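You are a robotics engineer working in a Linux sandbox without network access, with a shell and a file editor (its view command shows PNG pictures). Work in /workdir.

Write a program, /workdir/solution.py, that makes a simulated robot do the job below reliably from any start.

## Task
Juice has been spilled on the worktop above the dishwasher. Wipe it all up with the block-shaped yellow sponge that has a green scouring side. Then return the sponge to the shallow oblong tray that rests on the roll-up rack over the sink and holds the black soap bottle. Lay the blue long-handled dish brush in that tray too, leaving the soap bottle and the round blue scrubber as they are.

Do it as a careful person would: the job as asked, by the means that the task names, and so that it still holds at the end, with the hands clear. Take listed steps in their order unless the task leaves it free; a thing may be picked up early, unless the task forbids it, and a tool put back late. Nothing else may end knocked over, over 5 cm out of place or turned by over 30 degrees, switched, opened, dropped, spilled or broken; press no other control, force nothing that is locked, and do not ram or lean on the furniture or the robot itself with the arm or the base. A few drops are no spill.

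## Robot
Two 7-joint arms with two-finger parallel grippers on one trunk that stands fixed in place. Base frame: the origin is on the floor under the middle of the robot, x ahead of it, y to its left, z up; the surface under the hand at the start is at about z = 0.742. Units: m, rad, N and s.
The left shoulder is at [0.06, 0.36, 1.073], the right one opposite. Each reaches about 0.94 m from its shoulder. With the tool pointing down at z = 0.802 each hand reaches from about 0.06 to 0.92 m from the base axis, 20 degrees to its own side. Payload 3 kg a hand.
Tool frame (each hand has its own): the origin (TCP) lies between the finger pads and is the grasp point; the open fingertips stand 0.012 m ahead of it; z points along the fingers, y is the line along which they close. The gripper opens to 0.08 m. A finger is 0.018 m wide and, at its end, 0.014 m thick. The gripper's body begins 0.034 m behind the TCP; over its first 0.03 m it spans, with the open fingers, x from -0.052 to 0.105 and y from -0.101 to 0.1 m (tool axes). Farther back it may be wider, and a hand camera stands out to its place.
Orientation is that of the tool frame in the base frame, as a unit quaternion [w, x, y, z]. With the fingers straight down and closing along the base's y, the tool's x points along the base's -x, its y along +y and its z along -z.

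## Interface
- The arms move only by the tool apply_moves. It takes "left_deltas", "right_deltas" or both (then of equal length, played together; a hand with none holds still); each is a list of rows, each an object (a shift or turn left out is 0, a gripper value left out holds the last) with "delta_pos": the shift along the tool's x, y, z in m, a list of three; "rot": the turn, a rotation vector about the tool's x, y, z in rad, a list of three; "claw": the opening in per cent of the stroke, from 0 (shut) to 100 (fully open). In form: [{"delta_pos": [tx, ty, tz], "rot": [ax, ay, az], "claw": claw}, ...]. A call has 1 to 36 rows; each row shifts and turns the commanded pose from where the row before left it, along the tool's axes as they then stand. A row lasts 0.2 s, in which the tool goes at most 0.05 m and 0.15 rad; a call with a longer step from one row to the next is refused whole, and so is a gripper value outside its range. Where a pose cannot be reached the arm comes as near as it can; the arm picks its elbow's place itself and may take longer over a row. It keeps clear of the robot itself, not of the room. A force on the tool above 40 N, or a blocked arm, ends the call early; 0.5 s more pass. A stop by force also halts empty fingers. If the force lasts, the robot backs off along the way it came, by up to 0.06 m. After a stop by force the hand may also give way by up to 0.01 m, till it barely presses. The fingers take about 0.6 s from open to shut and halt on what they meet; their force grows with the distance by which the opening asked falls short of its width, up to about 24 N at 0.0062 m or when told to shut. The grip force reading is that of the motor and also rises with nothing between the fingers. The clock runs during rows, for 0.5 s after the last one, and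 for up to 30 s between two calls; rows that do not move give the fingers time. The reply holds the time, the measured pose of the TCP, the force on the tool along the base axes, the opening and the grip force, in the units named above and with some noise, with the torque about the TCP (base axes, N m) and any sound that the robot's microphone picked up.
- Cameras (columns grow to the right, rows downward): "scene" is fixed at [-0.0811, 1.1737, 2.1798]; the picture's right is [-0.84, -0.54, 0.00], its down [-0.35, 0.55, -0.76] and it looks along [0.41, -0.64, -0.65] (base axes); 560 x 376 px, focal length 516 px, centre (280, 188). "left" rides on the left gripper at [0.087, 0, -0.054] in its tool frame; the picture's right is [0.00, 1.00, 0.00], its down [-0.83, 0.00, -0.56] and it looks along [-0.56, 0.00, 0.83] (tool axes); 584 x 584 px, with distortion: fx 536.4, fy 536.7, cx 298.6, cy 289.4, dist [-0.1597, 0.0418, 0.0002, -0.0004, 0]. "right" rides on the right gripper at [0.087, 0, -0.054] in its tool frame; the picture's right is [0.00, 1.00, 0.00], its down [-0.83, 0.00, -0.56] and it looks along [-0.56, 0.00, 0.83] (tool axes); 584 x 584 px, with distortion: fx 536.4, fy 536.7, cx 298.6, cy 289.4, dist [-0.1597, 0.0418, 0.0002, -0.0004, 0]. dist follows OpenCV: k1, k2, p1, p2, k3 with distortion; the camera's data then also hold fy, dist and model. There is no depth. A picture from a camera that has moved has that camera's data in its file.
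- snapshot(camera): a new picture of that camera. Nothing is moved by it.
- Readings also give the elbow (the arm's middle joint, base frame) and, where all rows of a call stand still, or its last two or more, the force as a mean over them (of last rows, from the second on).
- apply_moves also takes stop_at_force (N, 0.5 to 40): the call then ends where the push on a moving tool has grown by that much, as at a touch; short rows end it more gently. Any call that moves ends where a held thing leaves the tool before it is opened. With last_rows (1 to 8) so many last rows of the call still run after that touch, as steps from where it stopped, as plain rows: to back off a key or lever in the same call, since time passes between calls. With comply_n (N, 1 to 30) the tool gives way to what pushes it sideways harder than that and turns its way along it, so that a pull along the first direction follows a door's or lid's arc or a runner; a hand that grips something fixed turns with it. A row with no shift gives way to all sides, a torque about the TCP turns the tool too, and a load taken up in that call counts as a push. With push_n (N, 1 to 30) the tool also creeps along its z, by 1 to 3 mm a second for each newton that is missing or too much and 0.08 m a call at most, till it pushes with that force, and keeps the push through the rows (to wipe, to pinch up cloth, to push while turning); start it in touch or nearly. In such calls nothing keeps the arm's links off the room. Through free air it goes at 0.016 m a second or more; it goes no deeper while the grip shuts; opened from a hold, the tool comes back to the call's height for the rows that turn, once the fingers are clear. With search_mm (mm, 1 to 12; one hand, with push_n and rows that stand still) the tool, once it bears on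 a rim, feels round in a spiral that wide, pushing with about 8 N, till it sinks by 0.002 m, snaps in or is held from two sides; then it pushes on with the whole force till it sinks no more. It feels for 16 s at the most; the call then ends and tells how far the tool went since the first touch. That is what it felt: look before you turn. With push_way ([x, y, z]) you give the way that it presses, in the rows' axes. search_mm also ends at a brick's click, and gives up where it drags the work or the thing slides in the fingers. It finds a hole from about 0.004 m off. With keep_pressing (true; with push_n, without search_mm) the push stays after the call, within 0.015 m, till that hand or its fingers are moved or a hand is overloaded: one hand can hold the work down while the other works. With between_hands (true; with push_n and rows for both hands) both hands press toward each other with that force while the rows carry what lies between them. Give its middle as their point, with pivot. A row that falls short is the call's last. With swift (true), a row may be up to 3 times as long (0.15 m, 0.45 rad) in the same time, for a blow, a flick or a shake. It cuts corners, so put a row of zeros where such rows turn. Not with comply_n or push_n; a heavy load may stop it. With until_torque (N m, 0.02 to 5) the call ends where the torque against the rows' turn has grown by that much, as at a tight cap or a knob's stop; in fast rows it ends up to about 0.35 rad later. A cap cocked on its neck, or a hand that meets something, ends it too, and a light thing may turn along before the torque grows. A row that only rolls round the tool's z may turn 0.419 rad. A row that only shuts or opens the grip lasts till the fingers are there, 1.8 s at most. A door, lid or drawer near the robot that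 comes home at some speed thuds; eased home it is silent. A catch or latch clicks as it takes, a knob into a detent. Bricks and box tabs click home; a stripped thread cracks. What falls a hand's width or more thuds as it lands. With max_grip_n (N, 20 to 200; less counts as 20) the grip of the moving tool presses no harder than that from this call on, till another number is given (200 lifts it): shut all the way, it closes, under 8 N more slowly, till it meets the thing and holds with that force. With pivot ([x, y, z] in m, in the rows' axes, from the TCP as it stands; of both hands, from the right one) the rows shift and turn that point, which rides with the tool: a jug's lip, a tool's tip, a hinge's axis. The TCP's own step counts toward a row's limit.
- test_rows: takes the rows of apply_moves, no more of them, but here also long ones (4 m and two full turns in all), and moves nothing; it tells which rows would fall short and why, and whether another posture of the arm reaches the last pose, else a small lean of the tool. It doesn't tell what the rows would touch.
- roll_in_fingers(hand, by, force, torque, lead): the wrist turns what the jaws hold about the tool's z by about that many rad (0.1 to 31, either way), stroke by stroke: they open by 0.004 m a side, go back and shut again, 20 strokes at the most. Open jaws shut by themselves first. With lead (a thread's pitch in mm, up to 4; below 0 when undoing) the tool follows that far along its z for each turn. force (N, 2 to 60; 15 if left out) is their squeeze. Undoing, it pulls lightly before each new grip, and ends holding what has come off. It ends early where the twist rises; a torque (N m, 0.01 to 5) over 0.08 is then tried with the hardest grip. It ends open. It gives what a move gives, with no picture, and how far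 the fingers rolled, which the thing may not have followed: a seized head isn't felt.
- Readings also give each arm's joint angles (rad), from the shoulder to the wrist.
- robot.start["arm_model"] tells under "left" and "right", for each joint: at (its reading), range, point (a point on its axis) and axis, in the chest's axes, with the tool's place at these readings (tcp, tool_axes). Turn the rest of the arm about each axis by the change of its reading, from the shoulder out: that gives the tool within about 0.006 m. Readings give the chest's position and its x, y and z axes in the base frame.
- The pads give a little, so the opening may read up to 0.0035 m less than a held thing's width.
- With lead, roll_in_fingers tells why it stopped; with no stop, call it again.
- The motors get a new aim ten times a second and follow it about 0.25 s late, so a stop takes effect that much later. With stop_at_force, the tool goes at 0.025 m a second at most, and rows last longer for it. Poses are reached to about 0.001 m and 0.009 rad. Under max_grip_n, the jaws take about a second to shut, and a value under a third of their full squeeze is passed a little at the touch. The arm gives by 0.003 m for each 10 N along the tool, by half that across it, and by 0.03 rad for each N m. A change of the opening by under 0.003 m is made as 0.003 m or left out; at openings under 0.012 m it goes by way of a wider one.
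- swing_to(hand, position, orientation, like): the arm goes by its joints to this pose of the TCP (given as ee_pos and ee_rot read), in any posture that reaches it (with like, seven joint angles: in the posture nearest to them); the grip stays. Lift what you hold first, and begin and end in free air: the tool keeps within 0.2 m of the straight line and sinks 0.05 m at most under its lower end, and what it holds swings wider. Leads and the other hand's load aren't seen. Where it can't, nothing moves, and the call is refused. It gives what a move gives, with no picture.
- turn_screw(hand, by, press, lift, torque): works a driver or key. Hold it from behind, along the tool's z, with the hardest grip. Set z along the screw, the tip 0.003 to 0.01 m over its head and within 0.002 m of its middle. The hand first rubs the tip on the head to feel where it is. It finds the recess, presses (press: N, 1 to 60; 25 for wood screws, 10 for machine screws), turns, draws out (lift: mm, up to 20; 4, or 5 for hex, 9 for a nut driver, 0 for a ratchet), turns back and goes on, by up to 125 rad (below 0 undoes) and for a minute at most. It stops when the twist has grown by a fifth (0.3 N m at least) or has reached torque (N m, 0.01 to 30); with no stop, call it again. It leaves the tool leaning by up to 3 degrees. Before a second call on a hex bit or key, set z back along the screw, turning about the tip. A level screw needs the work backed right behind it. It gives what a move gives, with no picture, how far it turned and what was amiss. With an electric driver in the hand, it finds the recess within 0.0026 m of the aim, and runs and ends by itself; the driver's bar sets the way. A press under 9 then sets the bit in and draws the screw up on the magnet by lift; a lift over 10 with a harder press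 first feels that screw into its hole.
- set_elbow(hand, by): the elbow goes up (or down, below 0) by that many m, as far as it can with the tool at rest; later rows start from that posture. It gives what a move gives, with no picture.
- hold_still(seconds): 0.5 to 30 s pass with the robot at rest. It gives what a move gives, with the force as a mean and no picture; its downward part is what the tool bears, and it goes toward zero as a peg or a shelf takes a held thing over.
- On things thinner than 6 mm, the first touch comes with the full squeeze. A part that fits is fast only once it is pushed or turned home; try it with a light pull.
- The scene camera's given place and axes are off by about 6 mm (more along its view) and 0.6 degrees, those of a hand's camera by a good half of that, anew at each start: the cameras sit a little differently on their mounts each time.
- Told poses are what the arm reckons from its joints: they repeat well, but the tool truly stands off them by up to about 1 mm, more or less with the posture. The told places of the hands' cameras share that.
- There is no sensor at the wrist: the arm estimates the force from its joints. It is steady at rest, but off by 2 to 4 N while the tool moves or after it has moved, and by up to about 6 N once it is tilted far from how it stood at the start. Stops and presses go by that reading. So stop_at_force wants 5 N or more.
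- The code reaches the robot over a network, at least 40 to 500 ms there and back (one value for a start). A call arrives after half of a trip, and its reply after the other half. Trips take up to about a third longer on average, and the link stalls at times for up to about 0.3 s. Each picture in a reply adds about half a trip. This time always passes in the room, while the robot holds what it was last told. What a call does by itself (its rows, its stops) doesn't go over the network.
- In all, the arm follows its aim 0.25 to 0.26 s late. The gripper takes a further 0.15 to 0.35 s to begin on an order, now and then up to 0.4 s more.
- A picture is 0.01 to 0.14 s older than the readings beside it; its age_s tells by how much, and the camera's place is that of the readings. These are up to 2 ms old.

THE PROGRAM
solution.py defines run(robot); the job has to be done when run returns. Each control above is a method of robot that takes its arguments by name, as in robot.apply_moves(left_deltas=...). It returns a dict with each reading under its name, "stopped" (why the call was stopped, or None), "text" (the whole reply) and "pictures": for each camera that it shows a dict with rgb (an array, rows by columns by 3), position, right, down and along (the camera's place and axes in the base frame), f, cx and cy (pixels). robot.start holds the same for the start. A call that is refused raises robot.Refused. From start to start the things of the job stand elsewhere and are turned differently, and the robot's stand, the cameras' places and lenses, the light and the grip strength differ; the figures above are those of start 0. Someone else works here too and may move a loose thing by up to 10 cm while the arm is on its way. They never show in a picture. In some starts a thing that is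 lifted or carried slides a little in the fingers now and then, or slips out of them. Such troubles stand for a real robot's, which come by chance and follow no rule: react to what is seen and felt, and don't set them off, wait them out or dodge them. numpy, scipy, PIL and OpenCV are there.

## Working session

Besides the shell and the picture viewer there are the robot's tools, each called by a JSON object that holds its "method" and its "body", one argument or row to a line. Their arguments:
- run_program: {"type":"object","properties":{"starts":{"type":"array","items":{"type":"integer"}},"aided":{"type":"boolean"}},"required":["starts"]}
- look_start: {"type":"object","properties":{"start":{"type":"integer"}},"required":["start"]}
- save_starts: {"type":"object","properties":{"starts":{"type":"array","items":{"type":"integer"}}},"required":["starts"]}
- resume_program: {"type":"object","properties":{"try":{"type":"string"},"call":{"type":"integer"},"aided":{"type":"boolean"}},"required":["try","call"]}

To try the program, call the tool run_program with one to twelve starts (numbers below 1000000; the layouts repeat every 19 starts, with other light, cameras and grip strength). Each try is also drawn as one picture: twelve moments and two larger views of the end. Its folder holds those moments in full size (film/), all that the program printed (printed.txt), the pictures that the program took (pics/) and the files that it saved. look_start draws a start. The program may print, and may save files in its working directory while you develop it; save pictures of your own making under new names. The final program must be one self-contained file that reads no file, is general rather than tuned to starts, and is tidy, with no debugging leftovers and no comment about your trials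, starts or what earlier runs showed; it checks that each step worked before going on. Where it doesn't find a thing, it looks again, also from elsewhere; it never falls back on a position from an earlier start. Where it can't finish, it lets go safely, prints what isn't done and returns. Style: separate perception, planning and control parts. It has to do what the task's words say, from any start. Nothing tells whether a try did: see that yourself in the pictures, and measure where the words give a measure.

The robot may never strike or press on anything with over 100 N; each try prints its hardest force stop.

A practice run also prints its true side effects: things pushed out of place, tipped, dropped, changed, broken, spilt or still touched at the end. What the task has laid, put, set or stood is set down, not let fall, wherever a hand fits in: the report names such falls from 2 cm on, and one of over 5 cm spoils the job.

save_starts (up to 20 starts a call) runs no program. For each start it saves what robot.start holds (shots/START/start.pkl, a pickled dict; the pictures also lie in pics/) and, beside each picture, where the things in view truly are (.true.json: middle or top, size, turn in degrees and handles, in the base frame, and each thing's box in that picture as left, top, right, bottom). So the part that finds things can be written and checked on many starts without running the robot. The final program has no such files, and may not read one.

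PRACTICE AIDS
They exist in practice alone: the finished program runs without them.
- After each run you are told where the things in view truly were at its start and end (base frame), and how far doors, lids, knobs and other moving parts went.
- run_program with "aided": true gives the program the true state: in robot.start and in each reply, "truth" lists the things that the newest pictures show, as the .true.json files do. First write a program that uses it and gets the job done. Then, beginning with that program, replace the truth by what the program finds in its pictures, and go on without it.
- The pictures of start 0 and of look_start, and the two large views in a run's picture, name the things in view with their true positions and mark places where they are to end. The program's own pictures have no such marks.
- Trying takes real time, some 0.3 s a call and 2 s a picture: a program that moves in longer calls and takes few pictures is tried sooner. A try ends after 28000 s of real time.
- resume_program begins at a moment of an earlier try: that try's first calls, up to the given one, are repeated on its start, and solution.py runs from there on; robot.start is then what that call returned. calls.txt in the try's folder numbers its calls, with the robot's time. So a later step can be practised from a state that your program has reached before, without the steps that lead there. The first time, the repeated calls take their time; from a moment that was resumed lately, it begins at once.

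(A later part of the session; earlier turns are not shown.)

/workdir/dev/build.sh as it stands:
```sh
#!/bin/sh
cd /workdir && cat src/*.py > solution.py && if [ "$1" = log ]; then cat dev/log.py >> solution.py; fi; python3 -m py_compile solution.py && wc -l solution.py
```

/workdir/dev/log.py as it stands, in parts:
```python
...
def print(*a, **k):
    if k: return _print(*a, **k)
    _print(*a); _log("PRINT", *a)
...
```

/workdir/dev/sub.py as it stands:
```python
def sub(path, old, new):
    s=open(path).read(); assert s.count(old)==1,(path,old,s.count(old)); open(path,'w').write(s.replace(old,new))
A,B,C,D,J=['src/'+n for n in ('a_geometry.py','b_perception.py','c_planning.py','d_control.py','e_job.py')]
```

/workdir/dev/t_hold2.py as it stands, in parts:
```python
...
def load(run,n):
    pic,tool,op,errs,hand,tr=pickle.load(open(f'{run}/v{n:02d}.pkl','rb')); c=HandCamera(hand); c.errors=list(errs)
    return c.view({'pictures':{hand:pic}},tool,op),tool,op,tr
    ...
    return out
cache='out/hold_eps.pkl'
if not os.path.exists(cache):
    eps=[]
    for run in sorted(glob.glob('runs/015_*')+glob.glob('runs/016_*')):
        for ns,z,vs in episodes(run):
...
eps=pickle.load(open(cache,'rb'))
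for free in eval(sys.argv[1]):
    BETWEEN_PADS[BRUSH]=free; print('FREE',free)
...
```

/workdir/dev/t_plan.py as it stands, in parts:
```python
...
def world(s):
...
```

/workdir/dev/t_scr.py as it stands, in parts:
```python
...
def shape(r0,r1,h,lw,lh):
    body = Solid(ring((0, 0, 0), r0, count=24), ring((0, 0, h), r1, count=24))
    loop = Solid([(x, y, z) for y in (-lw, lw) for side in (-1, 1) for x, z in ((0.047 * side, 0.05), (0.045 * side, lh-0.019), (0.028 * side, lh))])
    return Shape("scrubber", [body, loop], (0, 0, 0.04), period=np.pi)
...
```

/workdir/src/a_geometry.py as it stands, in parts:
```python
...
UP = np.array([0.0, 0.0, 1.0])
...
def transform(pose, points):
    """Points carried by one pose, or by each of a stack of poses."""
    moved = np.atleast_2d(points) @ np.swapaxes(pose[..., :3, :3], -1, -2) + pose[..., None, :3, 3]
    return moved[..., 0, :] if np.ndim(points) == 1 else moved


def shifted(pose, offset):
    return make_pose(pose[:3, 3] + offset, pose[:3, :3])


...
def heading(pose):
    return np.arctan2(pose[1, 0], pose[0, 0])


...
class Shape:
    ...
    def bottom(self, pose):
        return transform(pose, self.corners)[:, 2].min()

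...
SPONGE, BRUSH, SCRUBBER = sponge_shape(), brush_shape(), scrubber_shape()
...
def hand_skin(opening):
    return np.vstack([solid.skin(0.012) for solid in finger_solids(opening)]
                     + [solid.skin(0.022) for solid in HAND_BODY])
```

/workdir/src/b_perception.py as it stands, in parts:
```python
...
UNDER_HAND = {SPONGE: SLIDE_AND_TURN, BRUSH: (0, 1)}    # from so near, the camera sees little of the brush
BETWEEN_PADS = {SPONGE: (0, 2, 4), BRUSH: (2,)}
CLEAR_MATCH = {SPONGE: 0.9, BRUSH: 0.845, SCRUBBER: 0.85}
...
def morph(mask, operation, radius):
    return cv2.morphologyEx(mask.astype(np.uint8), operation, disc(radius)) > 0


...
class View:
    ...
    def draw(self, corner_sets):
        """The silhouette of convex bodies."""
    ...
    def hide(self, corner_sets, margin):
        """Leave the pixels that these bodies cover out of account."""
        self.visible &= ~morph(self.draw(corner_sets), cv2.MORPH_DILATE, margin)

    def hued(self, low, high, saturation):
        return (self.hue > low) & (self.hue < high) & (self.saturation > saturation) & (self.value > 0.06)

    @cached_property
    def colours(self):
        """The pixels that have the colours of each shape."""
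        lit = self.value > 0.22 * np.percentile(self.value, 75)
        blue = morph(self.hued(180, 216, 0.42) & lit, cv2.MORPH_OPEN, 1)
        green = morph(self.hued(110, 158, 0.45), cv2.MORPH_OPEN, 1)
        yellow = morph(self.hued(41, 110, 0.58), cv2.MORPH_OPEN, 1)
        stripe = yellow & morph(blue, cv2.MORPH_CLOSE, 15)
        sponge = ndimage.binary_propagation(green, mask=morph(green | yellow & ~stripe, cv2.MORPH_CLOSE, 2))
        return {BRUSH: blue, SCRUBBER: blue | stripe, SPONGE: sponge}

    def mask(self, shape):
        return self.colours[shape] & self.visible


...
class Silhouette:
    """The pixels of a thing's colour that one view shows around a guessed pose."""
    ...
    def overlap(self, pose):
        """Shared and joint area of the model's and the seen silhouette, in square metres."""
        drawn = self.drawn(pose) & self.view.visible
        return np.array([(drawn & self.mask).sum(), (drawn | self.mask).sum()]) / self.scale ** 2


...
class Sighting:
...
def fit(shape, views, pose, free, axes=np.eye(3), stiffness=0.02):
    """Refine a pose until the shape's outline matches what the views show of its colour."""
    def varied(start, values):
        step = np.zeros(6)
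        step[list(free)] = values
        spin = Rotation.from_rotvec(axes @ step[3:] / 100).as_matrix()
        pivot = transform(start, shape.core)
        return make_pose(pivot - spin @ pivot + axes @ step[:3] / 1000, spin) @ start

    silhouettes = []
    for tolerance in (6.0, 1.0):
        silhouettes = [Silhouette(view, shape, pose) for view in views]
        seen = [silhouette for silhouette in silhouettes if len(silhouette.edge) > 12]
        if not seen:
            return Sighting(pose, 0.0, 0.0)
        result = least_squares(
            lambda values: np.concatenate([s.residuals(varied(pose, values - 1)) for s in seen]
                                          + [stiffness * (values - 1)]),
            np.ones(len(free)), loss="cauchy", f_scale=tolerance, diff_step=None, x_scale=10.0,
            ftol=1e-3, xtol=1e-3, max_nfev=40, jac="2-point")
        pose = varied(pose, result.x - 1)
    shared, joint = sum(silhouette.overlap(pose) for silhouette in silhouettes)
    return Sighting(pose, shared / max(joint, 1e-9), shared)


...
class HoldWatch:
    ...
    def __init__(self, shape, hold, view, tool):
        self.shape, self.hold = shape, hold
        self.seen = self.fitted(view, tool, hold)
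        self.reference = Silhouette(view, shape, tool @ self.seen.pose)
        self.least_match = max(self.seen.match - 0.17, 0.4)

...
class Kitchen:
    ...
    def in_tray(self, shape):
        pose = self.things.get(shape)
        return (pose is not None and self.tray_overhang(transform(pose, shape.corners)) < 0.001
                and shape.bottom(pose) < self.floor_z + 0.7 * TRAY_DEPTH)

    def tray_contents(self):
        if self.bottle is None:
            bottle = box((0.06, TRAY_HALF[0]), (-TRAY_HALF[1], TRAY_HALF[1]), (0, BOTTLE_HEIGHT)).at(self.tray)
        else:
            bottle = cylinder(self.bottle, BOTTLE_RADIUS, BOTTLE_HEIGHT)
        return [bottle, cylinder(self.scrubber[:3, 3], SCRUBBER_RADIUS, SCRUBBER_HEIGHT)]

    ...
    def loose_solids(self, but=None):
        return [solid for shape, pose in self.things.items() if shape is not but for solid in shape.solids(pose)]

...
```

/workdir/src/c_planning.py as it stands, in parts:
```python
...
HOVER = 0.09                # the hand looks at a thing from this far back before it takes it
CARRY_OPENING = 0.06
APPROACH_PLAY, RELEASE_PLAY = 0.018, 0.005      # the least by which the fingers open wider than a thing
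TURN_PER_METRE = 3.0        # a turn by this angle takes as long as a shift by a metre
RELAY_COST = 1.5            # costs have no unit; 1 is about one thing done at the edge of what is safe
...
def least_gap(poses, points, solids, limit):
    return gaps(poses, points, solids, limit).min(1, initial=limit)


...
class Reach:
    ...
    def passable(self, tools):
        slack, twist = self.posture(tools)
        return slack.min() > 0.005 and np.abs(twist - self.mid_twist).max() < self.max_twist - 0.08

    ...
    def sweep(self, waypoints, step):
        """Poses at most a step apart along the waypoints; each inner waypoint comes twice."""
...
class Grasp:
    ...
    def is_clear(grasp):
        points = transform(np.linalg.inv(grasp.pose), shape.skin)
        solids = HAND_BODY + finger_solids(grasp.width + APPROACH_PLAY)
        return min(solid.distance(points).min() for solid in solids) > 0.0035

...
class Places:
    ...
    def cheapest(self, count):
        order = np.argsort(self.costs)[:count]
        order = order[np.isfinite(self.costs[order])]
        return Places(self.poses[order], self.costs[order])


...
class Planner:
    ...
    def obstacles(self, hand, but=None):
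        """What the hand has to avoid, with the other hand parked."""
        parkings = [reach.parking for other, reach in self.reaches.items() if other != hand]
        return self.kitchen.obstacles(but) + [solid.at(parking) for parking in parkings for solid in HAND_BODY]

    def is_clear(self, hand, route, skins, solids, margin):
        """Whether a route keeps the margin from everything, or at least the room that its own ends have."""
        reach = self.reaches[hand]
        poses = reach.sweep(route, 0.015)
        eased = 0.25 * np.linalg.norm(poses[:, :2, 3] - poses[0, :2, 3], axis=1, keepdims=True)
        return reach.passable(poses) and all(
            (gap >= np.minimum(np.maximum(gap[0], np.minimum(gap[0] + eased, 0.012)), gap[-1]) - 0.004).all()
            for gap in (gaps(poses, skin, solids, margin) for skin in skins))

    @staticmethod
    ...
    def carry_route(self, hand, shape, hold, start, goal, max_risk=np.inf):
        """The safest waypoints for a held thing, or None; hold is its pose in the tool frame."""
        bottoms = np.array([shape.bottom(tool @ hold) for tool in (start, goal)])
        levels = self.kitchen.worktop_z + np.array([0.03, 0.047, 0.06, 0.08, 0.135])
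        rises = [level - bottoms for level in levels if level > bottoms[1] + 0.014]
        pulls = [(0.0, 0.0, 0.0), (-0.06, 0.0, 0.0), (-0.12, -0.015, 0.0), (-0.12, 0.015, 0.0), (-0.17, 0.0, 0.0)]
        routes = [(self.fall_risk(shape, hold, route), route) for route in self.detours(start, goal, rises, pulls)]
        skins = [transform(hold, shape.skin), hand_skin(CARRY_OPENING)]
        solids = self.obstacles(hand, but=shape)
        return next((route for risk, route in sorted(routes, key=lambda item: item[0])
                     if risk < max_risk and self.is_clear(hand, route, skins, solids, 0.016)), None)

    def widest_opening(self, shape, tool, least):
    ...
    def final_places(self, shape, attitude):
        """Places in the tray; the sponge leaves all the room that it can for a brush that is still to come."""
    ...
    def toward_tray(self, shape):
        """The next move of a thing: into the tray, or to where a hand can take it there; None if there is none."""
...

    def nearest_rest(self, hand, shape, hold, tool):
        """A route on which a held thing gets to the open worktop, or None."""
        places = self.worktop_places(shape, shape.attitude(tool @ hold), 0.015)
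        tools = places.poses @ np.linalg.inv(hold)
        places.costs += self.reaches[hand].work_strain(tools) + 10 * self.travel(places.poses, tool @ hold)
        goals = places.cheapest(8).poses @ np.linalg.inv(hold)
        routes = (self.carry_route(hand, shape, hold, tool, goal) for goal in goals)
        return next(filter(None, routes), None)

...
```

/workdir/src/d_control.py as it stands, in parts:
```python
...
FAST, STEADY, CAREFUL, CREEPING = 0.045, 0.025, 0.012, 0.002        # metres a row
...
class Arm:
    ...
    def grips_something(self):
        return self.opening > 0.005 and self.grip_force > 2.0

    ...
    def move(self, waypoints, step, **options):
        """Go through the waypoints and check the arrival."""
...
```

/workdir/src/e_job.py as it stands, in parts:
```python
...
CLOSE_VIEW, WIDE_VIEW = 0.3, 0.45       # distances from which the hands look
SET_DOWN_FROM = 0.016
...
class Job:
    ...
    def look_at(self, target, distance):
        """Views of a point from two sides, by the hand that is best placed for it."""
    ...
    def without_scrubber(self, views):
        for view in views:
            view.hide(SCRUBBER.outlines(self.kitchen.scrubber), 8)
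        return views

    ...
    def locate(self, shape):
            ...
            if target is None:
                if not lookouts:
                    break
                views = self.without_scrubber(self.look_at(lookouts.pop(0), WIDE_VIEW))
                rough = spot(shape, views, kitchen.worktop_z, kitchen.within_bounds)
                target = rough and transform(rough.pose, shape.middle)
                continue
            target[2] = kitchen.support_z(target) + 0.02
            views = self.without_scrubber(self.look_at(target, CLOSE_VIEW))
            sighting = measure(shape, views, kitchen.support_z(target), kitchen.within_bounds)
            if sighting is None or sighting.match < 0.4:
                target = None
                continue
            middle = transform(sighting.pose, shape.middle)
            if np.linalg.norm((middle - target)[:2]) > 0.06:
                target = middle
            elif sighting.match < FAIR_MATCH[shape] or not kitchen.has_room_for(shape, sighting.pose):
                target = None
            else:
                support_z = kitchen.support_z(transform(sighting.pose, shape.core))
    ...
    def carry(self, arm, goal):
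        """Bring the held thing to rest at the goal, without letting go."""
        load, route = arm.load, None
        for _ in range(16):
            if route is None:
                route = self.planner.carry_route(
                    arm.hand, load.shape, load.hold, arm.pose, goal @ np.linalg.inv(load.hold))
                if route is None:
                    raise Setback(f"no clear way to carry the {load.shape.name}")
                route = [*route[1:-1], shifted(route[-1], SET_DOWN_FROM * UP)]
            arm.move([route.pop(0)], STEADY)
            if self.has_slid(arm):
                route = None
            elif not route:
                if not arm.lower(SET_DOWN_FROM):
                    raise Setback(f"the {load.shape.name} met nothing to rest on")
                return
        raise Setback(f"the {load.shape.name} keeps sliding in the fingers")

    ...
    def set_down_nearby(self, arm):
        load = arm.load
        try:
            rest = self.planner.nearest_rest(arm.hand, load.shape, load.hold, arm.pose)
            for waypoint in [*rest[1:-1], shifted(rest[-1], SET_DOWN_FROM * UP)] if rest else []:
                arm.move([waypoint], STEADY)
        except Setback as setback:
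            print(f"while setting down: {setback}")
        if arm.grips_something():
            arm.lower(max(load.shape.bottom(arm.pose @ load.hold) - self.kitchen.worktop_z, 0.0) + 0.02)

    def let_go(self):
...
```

```bash
cd /workdir && python3 - <<'EOF'
exec(open('dev/sub.py').read())
sub(B,'''        lit = self.value > 0.22 * np.percentile(self.value, 75)
        blue = morph(self.hued(180, 216, 0.42) & lit, cv2.MORPH_OPEN, 1)
''','''        bluish, lit = self.hued(180, 216, 0.42), self.value > 0.22 * np.percentile(self.value, 75)
        lit_blue = morph(bluish & lit, cv2.MORPH_OPEN, 1)
        blue = morph(bluish & morph(lit_blue, cv2.MORPH_CLOSE, 25), cv2.MORPH_OPEN, 1)
''')
EOF
cat > dev/t_hold3.py <<'EOF'
exec(open('dev/t_hold2.py').read().split("for free in")[0].replace("glob.glob('runs/015_*')+glob.glob('runs/016_*')","glob.glob('runs/01[567]_*')").replace('hold_eps','hold_eps3'))
for run,pose,held in eps:
    o=''; hold=None
    for n in held:
        v,tool,op,tr=load(run,n)
        if hold is None: hold=np.linalg.inv(tool)@pose
        s=Silhouette(v,BRUSH,tool@hold); a,b=s.overlap(tool@hold); o+=' %.2f'%(a/b)
    print(run[5:],'v%d tilt %.0f'%(held[0],np.degrees(np.arccos(min(1,pose[2,2])))),o)
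EOF
time python3 dev/t_hold3.py
```

```text
015_start172 v36 tilt 0  0.91 0.91 0.89 0.90 0.93
015_start174 v41 tilt 0  0.89 0.89 0.86 0.86
015_start174 v49 tilt 0  0.91 0.91
015_start174 v55 tilt 0  0.92 0.93 0.92 0.90 0.92 0.92
015_start179 v36 tilt 0  0.90 0.90 0.91 0.91 0.91
015_start180 v36 tilt 0  0.89 0.89 0.88 0.88 0.90
015_start183 v36 tilt 0  0.84 0.87 0.87 0.89 0.89 0.87 0.87
015_start185 v37 tilt 0  0.62 0.62 0.62 0.59 0.58 0.56
015_start187 v37 tilt 0  0.92 0.92 0.92 0.92 0.93 0.93
015_start188 v35 tilt 0  0.92 0.92 0.92 0.91 0.90 0.91
016_start190 v36 tilt 0  0.91 0.92 0.93 0.90 0.89 0.90
016_start191 v36 tilt 0  0.92 0.91 0.92 0.92 0.93
016_start192 v46 tilt 0  0.90 0.89 0.86 0.87 0.88
016_start194 v37 tilt 0  0.88 0.88 0.88 0.84 0.85 0.86
016_start195 v36 tilt 0  0.93 0.92
016_start195 v44 tilt 93  0.90 0.90 0.90 0.89 0.86 0.86
016_start196 v36 tilt 0  0.91 0.91 0.90 0.91
016_start196 v44 tilt 0  0.90 0.90 0.88 0.89 0.89
016_start197 v41 tilt 0  0.58 0.57
016_start197 v47 tilt 93  0.67 0.67 0.67 0.66
016_start197 v55 tilt 93  0.67 0.68 0.67 0.68
016_start197 v63 tilt 93  0.67 0.67 0.68 0.67
016_start197 v71 tilt 93  0.68 0.68 0.68 0.68
016_start197 v79 tilt 93  0.67 0.63 0.62 0.62
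016_start197 v92 tilt 93  0.70 0.70 0.70 0.70
016_start197 v100 tilt 93  0.67 0.67 0.67 0.67
016_start198 v36 tilt 0  0.88 0.88 0.88 0.88 0.87 0.87
016_start199 v40 tilt 0  0.91 0.92 0.90 0.90 0.91
016_start203 v36 tilt 0  0.86 0.85 0.86 0.88 0.89 0.89
016_start208 v36 tilt 0  0.74 0.74
016_start208 v44 tilt 93  0.77 0.76
016_start208 v50 tilt 154  0.94 0.94 0.94 0.94
016_start208 v58 tilt 154  0.75 0.52 0.52 0.31
017_start144 v36 tilt 0  0.83 0.82 0.83 0.83
017_start144 v44 tilt 0  0.90 0.91
017_start144 v50 tilt 98  0.87 0.90 0.90 0.87 0.88 0.90
017_start174 v36 tilt 0  0.88 0.88 0.86 0.86
017_start174 v44 tilt 0  0.92 0.92 0.92 0.90 0.91 0.91
017_start192 v36 tilt 0  0.89 0.86
017_start192 v44 tilt 93  0.91 0.91 0.88 0.91 0.90
017_start193 v36 tilt 0  0.92 0.93 0.94 0.93
017_start193 v44 tilt 0  0.88 0.88 0.87 0.82 0.83 0.83 0.83 0.83
017_start195 v46 tilt 0  0.85 0.86 0.87
017_start197 v36 tilt 0  0.56 0.56
017_start197 v47 tilt 0  0.57 0.57
017_start197 v53 tilt 0  0.62 0.62
017_start197 v59 tilt 0  0.86 0.88 0.88 0.85 0.81 0.84
017_start199 v36 tilt 0  0.91 0.91 0.90 0.90
017_start199 v44 tilt 0  0.92 0.94 0.93 0.92 0.92 0.92
017_start208 v36 tilt 0  0.61 0.62 0.60 0.61
017_start208 v44 tilt 0  0.94 0.94 0.94 0.92 0.92 0.92
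real	1m55.680s
user	1m56.224s
sys	0m1.322s
```

```bash
cd /workdir && python3 - <<'EOF'
exec(open('dev/sub.py').read())
sub(B,'BETWEEN_PADS = {SPONGE: (0, 2, 4), BRUSH: (2,)}','BETWEEN_PADS = {SPONGE: (0, 2, 4), BRUSH: ()}')
sub(B,'''        if not seen:
            return Sighting(pose, 0.0, 0.0)
''','''        if not seen:
            return Sighting(pose, 0.0, 0.0)
        if not free:
            break
''')
sub(B,'self.seen.match - 0.17, 0.4)','self.seen.match - 0.14, 0.4)')
sub(B,'''        """Leave the pixels that these bodies cover out of account."""
        self.visible &= ~morph(self.draw(corner_sets), cv2.MORPH_DILATE, margin)
''','''        """Leave the pixels that these bodies cover out of account."""
        self.hide_pixels(self.draw(corner_sets), margin)

    def hide_pixels(self, mask, margin):
        self.visible &= ~morph(mask, cv2.MORPH_DILATE, margin)
''')
sub(C,'''        """Whether a route keeps the margin from everything, or at least the room that its own ends have."""
        reach = self.reaches[hand]
        poses = reach.sweep(route, 0.015)
        eased = 0.25 * np.linalg.norm(poses[:, :2, 3] - poses[0, :2, 3], axis=1, keepdims=True)
        return reach.passable(poses) and all(
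            (gap >= np.minimum(np.maximum(gap[0], np.minimum(gap[0] + eased, 0.012)), gap[-1]) - 0.004).all()
            for gap in (gaps(poses, skin, solids, margin) for skin in skins))
''','''        """Whether a route keeps the margin from everything.

        Less room will do only close to a start that has less, or in the lane that leads ahead to such a goal.
        """
        def room_asked(room_at_end, way_from_end):
            return np.maximum(room_at_end, np.minimum(room_at_end + 0.25 * way_from_end[:, None], 0.014))

        reach = self.reaches[hand]
        poses = reach.sweep(route, 0.015)
        from_start = np.linalg.norm(poses[:, :2, 3] - poses[0, :2, 3], axis=1)
        from_lane = np.maximum(np.abs(poses[:, 1, 3] - poses[-1, 1, 3]) - 0.015, 0)
        return reach.passable(poses) and all(
            (gap >= np.minimum(room_asked(gap[0], from_start), room_asked(gap[-1], from_lane)) - 0.004).all()
            for gap in (gaps(poses, skin, solids, margin) for skin in skins))
''')
sub(C,'''    def nearest_rest(self, hand, shape, hold, tool):
        """A route on which a held thing gets to the open worktop, or None."""
''','''    def has_footing(self, shape, pose):
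        """Whether a thing that is lowered straight down meets only the worktop, the rack or the tray."""
        kitchen = self.kitchen
        lowered = shifted(pose, (kitchen.floor_z - shape.bottom(pose)) * UP)
        solids = kitchen.tray_contents() + kitchen.loose_solids(but=shape)
        return least_gap(lowered[None], shape.skin, solids, 0.01)[0] > -0.002

    def nearest_rest(self, hand, shape, hold, tool):
        """A route on which a held thing gets to the open worktop, or None."""
''')
sub(J,'''        load = arm.load
        try:
            rest = self.planner.nearest_rest(arm.hand, load.shape, load.hold, arm.pose)
            for waypoint in [*rest[1:-1], shifted(rest[-1], SET_DOWN_FROM * UP)] if rest else []:
                arm.move([waypoint], STEADY)
        except Setback as setback:
            print(f"while setting down: {setback}")
        if arm.grips_something():
''','''        load = arm.load
        if not self.planner.has_footing(load.shape, arm.pose @ load.hold):
            route = self.planner.nearest_rest(arm.hand, load.shape, load.hold, arm.pose)
            try:
                for waypoint in route[1:-1] if route else []:
                    arm.move([waypoint], STEADY)
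            except Setback as setback:
                print(f"while setting down: {setback}")
        if arm.grips_something():
''')
sub(J,'''            views = self.without_scrubber(self.look_at(target, CLOSE_VIEW))
''','''            views = self.without_scrubber(self.look_at(target, CLOSE_VIEW))
            for view in views if shape is SPONGE else []:
                view.hide_pixels(view.mask(BRUSH), 4)
''')
EOF
(python3 dev/t_plan.py 0 1 2 3 4 5 6 7 8 9 > out/p1.txt & python3 dev/t_plan.py 10 11 12 13 14 15 16 17 18 > out/p2.txt; wait); cat out/p1.txt out/p2.txt | grep -v "wipe\|sponge" | cut -c1-150; cat out/p1.txt out/p2.txt | grep "sponge" | grep -v "risk 0.0"
```

```text
0 True
   dish b l site [0.007 0.046] tilt [-0.   -0.24] yaw 0.4 -> TRAY [-0.136 -0.042] -5 cost 3.0 lvl 0.060 n6 risk 0.0 w0.048 2.6s
1 True
   dish b l site [0.007 0.046] tilt [-0.   -0.02] yaw 0.7 -> top [0.679 0.018] 0 cost 3.5 lvl 0.030 n4 risk 0.0 w0.048 2.3s
   dish b r site [0.007 0.046] tilt [ 0.03 -0.02] yaw 0.3 -> TRAY [-0.133 -0.042] -5 cost 1.4 lvl 0.060 n6 risk 0.0 w0.048 2.6s
2 True
   dish b l site [0.007 0.046] tilt [ 0.   -0.02] yaw 1.6 -> TRAY [-0.133 -0.042] -5 cost 2.0 lvl 0.060 n5 risk 0.0 w0.048 2.2s
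3 True
   dish b l site [0.007 0.046] tilt [-0.   -0.02] yaw -1.3 -> top [0.679 0.018] 0 cost 3.5 lvl 0.030 n4 risk 0.0 w0.048 2.2s
   dish b r site [0.007 0.046] tilt [ 0.03 -0.02] yaw 0.3 -> TRAY [-0.133 -0.042] -5 cost 1.4 lvl 0.060 n6 risk 0.0 w0.048 2.0s
4 True
   dish b l site [0.007 0.046] tilt [ 0.   -0.02] yaw -0.9 -> TRAY [-0.133 -0.042] -5 cost 1.5 lvl 0.060 n6 risk 0.0 w0.048 2.6s
5 True
   dish b l site [0.007 0.046] tilt [ 0.   -0.13] yaw -1.0 -> TRAY [-0.133 -0.042] -5 cost 2.2 lvl 0.060 n6 risk 0.0 w0.048 2.3s
6 True
   dish b l site [0.007 0.046] tilt [-0.   -0.46] yaw -0.1 -> top [0.619 0.068] 0 cost 6.8 lvl 0.030 n4 risk 0.0 w0.048 2.0s
   dish b r site [0.007 0.046] tilt [ 0.03 -0.02] yaw 0.3 -> TRAY [-0.133 -0.042] -5 cost 1.5 lvl 0.060 n5 risk 0.0 w0.048 2.1s
7 True
   dish b l site [0.007 0.046] tilt [ 0.   -0.09] yaw -0.2 -> top [0.679 0.017] 30 cost 4.1 lvl 0.030 n4 risk 0.0 w0.048 2.1s
   dish b r site [0.007 0.046] tilt [-0.   -0.02] yaw 0.5 -> TRAY [-0.133 -0.042] -5 cost 1.4 lvl 0.060 n6 risk 0.0 w0.048 2.2s
8 True
   dish b l site [0.007 0.046] tilt [-0.   -0.24] yaw 0.5 -> TRAY [-0.136 -0.042] -5 cost 3.1 lvl 0.060 n5 risk 0.0 w0.048 2.5s
9 True
   dish b l site [0.007 0.046] tilt [ 0.   -0.02] yaw 0.4 -> top [0.679 0.018] 0 cost 3.4 lvl 0.030 n4 risk 0.0 w0.048 1.4s
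   dish b r site [0.007 0.046] tilt [ 0.03 -0.02] yaw 0.3 -> TRAY [-0.133 -0.042] -5 cost 1.4 lvl 0.060 n6 risk 0.0 w0.048 1.8s
10 True
   dish b r site [0.007 0.046] tilt [-0.   -0.02] yaw 1.0 -> TRAY [-0.133 -0.042] -5 cost 1.4 lvl 0.060 n6 risk 0.0 w0.048 2.6s
11 True
   dish b l site [0.07  0.051] tilt [ 0.15 -0.22] yaw -0.8 -> top [0.619 0.068] 0 cost 7.4 lvl 0.030 n4 risk 0.0 w0.015 2.1s
   dish b r site [0.007 0.046] tilt [ 0.03 -0.02] yaw 0.3 -> TRAY [-0.133 -0.042] -5 cost 1.5 lvl 0.060 n5 risk 0.0 w0.048 2.2s
12 True
   dish b r site [0.007 0.046] tilt [0.05 0.19] yaw 3.1 -> TRAY [-0.133 -0.042] -5 cost 4.3 lvl 0.060 n6 risk 0.0 w0.048 2.5s
13 True
   dish b r site [0.007 0.046] tilt [ 0.   -0.13] yaw 0.7 -> TRAY [-0.133 -0.042] -5 cost 2.1 lvl 0.060 n6 risk 0.0 w0.048 2.5s
14 True
   dish b r site [0.007 0.046] tilt [ 0.03 -0.09] yaw 1.0 -> TRAY [-0.133 -0.042] -5 cost 2.2 lvl 0.060 n6 risk 0.0 w0.048 2.8s
15 True
   dish b l site [0.007 0.046] tilt [ 0.   -0.35] yaw -0.2 -> top [0.619 0.068] 0 cost 6.0 lvl 0.030 n4 risk 0.0 w0.048 2.3s
   dish b r site [0.007 0.046] tilt [ 0.03 -0.02] yaw 0.3 -> TRAY [-0.133 -0.042] -5 cost 1.5 lvl 0.060 n5 risk 0.0 w0.048 2.0s
16 True
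   dish b r site [0.007 0.046] tilt [-0.   -0.02] yaw 0.7 -> TRAY [-0.133 -0.042] -5 cost 1.4 lvl 0.060 n6 risk 0.0 w0.048 2.7s
17 True
   dish b r site [0.007 0.046] tilt [ 0.07 -0.16] yaw 0.6 -> TRAY [-0.124 -0.042] -5 cost 3.0 lvl 0.060 n6 risk 0.8 w0.048 4.8s
18 True
   dish b l site [0.007 0.046] tilt [0.   0.02] yaw -1.6 -> top [0.679 0.017] 30 cost 3.7 lvl 0.030 n4 risk 0.0 w0.048 2.3s
   dish b r site [0.007 0.046] tilt [-0.   -0.02] yaw 0.5 -> TRAY [-0.133 -0.042] -5 cost 1.4 lvl 0.060 n6 risk 0.0 w0.048 2.4s
```

```bash
cd /workdir && cat > dev/slips2.py <<'EOF'
import sys,re,glob,numpy as np
np.set_printoptions(precision=3,suppress=True)
for f in sorted(sum((glob.glob(a+'/log.txt') for a in sys.argv[1:]),[])):
    L=[l.rstrip() for l in open(f)]; prev=None; plan=None
    for i,l in enumerate(L):
        m=re.search(r'PLAN dish brush (\w+) site \[(.*?)\] tilt/yaw \[(.*?)\]',l)
        if m: plan=m
        mm=re.search(r'^\s*(\S+)\s+mv . (\d+) .*?\[(.*?)\] F .* w (\S+) (\S+)',l)
        if mm:
            if 'left the tool' in l and float(mm[5])<2 and plan:
                a=np.array(eval(prev[3])); b=np.array(eval(mm[3]))
                for l2 in L[i:]:
                    m2=re.search(r'settle dish brush m \S+ at \[(.*?)\] yaw (\S+) tilt (\S+)',l2)
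                    if m2: break
                if not m2: continue
                c=np.array(list(map(float,m2[1].split()))); d=(b-a)[:2]; n=np.linalg.norm(d); u=d/max(n,1e-6)
                print(f[5:17],'site',plan[2].split()[0],'tilt %.2f'%np.hypot(*map(float,plan[3].split()[:2])),'F',prev[5],'row',re.search(r'row (\d+)',l)[1],'of',mm[2],'dt %.1f'%(float(mm[1])-float(prev[1])),'went %.3f dz %.3f'%(n,b[2]-a[2]),'landed along %.3f aside %.3f'%((c-a)[:2]@u,np.cross(np.append(u,0),c-a)[2]),'tilt',m2[3],'w',mm[4])
            prev=mm
EOF
python3 dev/slips2.py 'runs/01[3567]_*'
```

```text
013_start144 site 0.07 tilt 0.53 F 14.8 row 4 of 33 dt 1.5 went 0.025 dz -0.000 landed along 0.006 aside 0.059 tilt 0 w 0.0122
013_start144 site 0.007 tilt 0.09 F 16.9 row 4 of 4 dt 1.6 went 0.000 dz 0.060 landed along -0.019 aside -0.003 tilt 0 w 0.0439
013_start144 site 0.007 tilt 0.09 F 16.6 row 4 of 4 dt 1.4 went 0.001 dz 0.059 landed along 0.004 aside -0.008 tilt 0 w 0.0418
015_start174 site 0.007 tilt 0.40 F 16.0 row 3 of 3 dt 2.0 went 0.000 dz 0.048 landed along -0.044 aside -0.006 tilt 0 w 0.044
015_start174 site 0.007 tilt 0.09 F 15.5 row 5 of 6 dt 2.0 went 0.111 dz -0.001 landed along 0.069 aside 0.022 tilt 0 w 0.044
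016_start192 site 0.007 tilt 0.06 F 16.9 row 4 of 4 dt 1.7 went 0.000 dz 0.060 landed along -0.009 aside 0.002 tilt 0 w 0.0441
016_start192 site 0.007 tilt 0.06 F 17.0 row 4 of 4 dt 1.6 went 0.000 dz 0.060 landed along -0.006 aside 0.011 tilt 0 w 0.0441
016_start193 site 0.007 tilt 0.40 F 13.3 row 4 of 4 dt 1.9 went 0.000 dz 0.061 landed along 0.110 aside 0.151 tilt 93 w 0.0441
016_start195 site 0.007 tilt 0.06 F 15.6 row 4 of 6 dt 1.8 went 0.094 dz -0.001 landed along 0.056 aside 0.043 tilt 93 w 0.0441
016_start197 site 0.007 tilt 0.09 F 23.4 row 3 of 3 dt 2.3 went 0.000 dz 0.030 landed along -0.002 aside -0.003 tilt 0 w 0.0439
016_start197 site 0.007 tilt 0.09 F 23.3 row 12 of 36 dt 3.7 went 0.091 dz 0.001 landed along 0.034 aside 0.002 tilt 93 w 0.0416
016_start197 site 0.005 tilt 0.13 F 36.0 row 3 of 3 dt 2.3 went 0.000 dz 0.030 landed along -0.004 aside -0.006 tilt 93 w 0.0539
016_start208 site 0.007 tilt 0.51 F 11.6 row 9 of 23 dt 2.5 went 0.195 dz 0.001 landed along 0.034 aside -0.163 tilt 93 w 0.0437
016_start208 site 0.047 tilt 0.15 F 9.3 row 11 of 23 dt 3.0 went 0.263 dz 0.000 landed along 0.272 aside -0.038 tilt 154 w 0.0117
016_start208 site 0.005 tilt 0.51 F 10.8 row 3 of 4 dt 1.3 went 0.051 dz -0.001 landed along -0.264 aside -0.028 tilt 72 w 0.0401
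017_start144 site 0.007 tilt 0.03 F 17.0 row 5 of 13 dt 1.5 went 0.115 dz -0.001 landed along 0.149 aside 0.008 tilt 97 w 0.0444
017_start192 site 0.007 tilt 0.02 F 17.2 row 8 of 24 dt 2.3 went 0.175 dz 0.001 landed along 0.101 aside -0.164 tilt 93 w 0.0437
017_start195 site 0.007 tilt 0.13 F 15.6 row 4 of 4 dt 2.0 went 0.001 dz 0.061 landed along -0.014 aside -0.036 tilt 0 w 0.042
017_start195 site 0.007 tilt 0.18 F 16.3 row 4 of 4 dt 1.9 went 0.001 dz 0.059 landed along 0.001 aside -0.009 tilt 0 w 0.0439
017_start195 site 0.007 tilt 0.15 F 12.8 row 11 of 16 dt 3.0 went 0.249 dz 0.000 landed along 0.064 aside 0.068 tilt 93 w 0.0439
017_start197 site 0.007 tilt 0.09 F 23.3 row 9 of 34 dt 3.1 went 0.075 dz 0.001 landed along 0.064 aside 0.008 tilt 0 w 0.044
017_start197 site 0.007 tilt 0.09 F 26.3 row 3 of 3 dt 2.3 went 0.000 dz 0.030 landed along -0.004 aside 0.004 tilt 0 w 0.0408
017_start197 site 0.007 tilt 0.09 F 23.2 row 11 of 26 dt 3.5 went 0.098 dz 0.000 landed along 0.061 aside -0.014 tilt 0 w 0.0439
017_start197 site 0.007 tilt 0.02 F 23.0 row 12 of 22 dt 3.7 went 0.097 dz 0.000 landed along 0.085 aside 0.002 tilt 0 w 0.0438
```

```bash
cd /workdir && python3 - <<'EOF'
exec(open('dev/sub.py').read())
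sub(C,'''CARRY_OPENING = 0.06
''','''CARRY_OPENING = 0.06
CARRY_LEVELS = np.array([0.03, 0.047, 0.06, 0.08, 0.135])       # of a held thing's underside, above the worktop
''')
sub(C,'''        levels = self.kitchen.worktop_z + np.array([0.03, 0.047, 0.06, 0.08, 0.135])
        rises = [level - bottoms for level in levels if level > bottoms[1] + 0.014]
''','''        rises = [level - bottoms for level in self.kitchen.worktop_z + CARRY_LEVELS if level > bottoms[1] + 0.014]
''')
sub(C,'''        skins = [transform(hold, shape.skin), hand_skin(CARRY_OPENING)]
        solids = self.obstacles(hand, but=shape)
        return next((route for risk, route in sorted(routes, key=lambda item: item[0])
                     if risk < max_risk and self.is_clear(hand, route, skins, solids, 0.016)), None)
''','''        routes = [route for risk, route in sorted(routes, key=lambda item: item[0]) if risk < max_risk]
        return self.first_clear(hand, shape, hold, routes)

    def kept_low(self, hand, shape, hold, route):
        """The route changed to keep to the lowest level for as long as it can, so that nothing can fall far."""
        dip = (self.kitchen.worktop_z + CARRY_LEVELS[0] - shape.bottom(route[1] @ hold)) * UP
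        routes = ([route[0], *(shifted(pose, dip) for pose in [*route[1:leg], rise]), rise, *route[leg:]]
                  for leg in range(len(route) - 2, 1, -1)
                  for rise in self.reaches[hand].sweep(route[leg - 1:leg + 1], 0.025)[-2:0:-1])
        return dip[2] < -0.01 and self.first_clear(hand, shape, hold, routes) or route

    def first_clear(self, hand, shape, hold, routes):
        """The first of the routes on which the hand and what it holds touch nothing, or None."""
        skins = [transform(hold, shape.skin), hand_skin(CARRY_OPENING)]
        solids = self.obstacles(hand, but=shape)
        return next((route for route in routes if self.is_clear(hand, route, skins, solids, 0.016)), None)
''')
sub(J,'''                route = [*route[1:-1], shifted(route[-1], SET_DOWN_FROM * UP)]
''','''                route = self.planner.kept_low(arm.hand, load.shape, load.hold, route)
                route = [*route[1:-1], shifted(route[-1], SET_DOWN_FROM * UP)]
''')
sub(J,"for _ in range(16):\n            if route is None","for _ in range(24):\n            if route is None")
EOF
cat > dev/t_low.py <<'EOF'
exec(open('dev/t_plan.py').read().split("if __name__")[0])
for s in map(int,sys.argv[1:]):
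    k,P,off=world(s); k.things[SPONGE]=P.final_places(SPONGE,np.eye(3)).cheapest(1).poses[0]
    for i in range(3):
        p=P.toward_tray(BRUSH); G=p.grasp.pose; H=np.linalg.inv(G)
        r=P.carry_route(p.hand,BRUSH,H,k.things[BRUSH]@G,p.goal@G); t0=time.time(); r=P.kept_low(p.hand,BRUSH,H,r)
        print(s,'%.1fs'%(time.time()-t0),' '.join('(%.2f %.2f %.3f %.0f)'%((q@H)[0,3]-k.front_x,(q@H)[1,3]-k.sink_y,BRUSH.bottom(q@H)-0.915,np.degrees(heading(q@H))) for q in r))
        k.things[BRUSH]=p.goal
        if k.in_tray(BRUSH): break
EOF
python3 dev/t_low.py 0 1 2 5 11 12 17
```

```text
0 0.1s (0.28 0.33 0.000 21) (0.28 0.33 0.030 21) (0.22 0.33 0.030 21) (0.14 -0.00 0.030 4) (0.14 -0.00 0.060 4) (0.09 -0.19 0.060 -5) (0.21 -0.17 0.060 -5) (0.21 -0.17 0.017 -5)
1 0.0s (0.36 0.31 0.000 41) (0.36 0.31 0.030 41) (0.27 0.09 0.030 0) (0.27 0.09 0.000 0)
1 0.0s (0.27 0.09 0.000 -0) (0.27 0.09 0.030 -0) (0.15 0.08 0.030 -0) (0.13 0.00 0.030 -1) (0.13 0.00 0.060 -1) (0.09 -0.19 0.060 -5) (0.21 -0.17 0.060 -5) (0.21 -0.17 0.017 -5)
2 0.0s (0.28 0.35 0.000 93) (0.28 0.35 0.030 93) (0.16 -0.00 0.030 29) (0.16 -0.00 0.060 29) (0.09 -0.19 0.060 -5) (0.21 -0.17 0.060 -5) (0.21 -0.17 0.017 -5)
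5 0.1s (0.31 0.23 0.000 -59) (0.31 0.23 0.030 -59) (0.19 0.22 0.030 -59) (0.16 0.12 0.030 -46) (0.16 0.12 0.060 -46) (0.09 -0.19 0.060 -5) (0.21 -0.17 0.060 -5) (0.21 -0.17 0.017 -5)
11 0.0s (0.37 0.17 0.000 137) (0.37 0.17 0.030 137) (0.06 0.09 0.030 0) (0.06 0.09 0.000 0)
11 0.0s (0.06 0.09 0.000 -0) (0.06 0.09 0.030 -0) (0.07 -0.00 0.030 -2) (0.07 -0.00 0.060 -2) (0.09 -0.19 0.060 -5) (0.21 -0.17 0.060 -5) (0.21 -0.17 0.017 -5)
12 0.2s (0.40 0.03 0.000 144) (0.40 0.03 0.060 144) (0.28 0.02 0.060 144) (0.09 -0.19 0.060 -5) (0.21 -0.17 0.060 -5) (0.21 -0.17 0.017 -5)
17 0.1s (0.35 0.09 0.000 -17) (0.35 0.09 0.030 -17) (0.18 0.09 0.030 -17) (0.14 0.02 0.030 -14) (0.14 0.02 0.060 -14) (0.05 -0.17 0.060 -5) (0.22 -0.17 0.060 -5) (0.22 -0.17 0.017 -5)
```

```bash
cd /workdir && dev/build.sh log
```

```text
1794 solution.py
```

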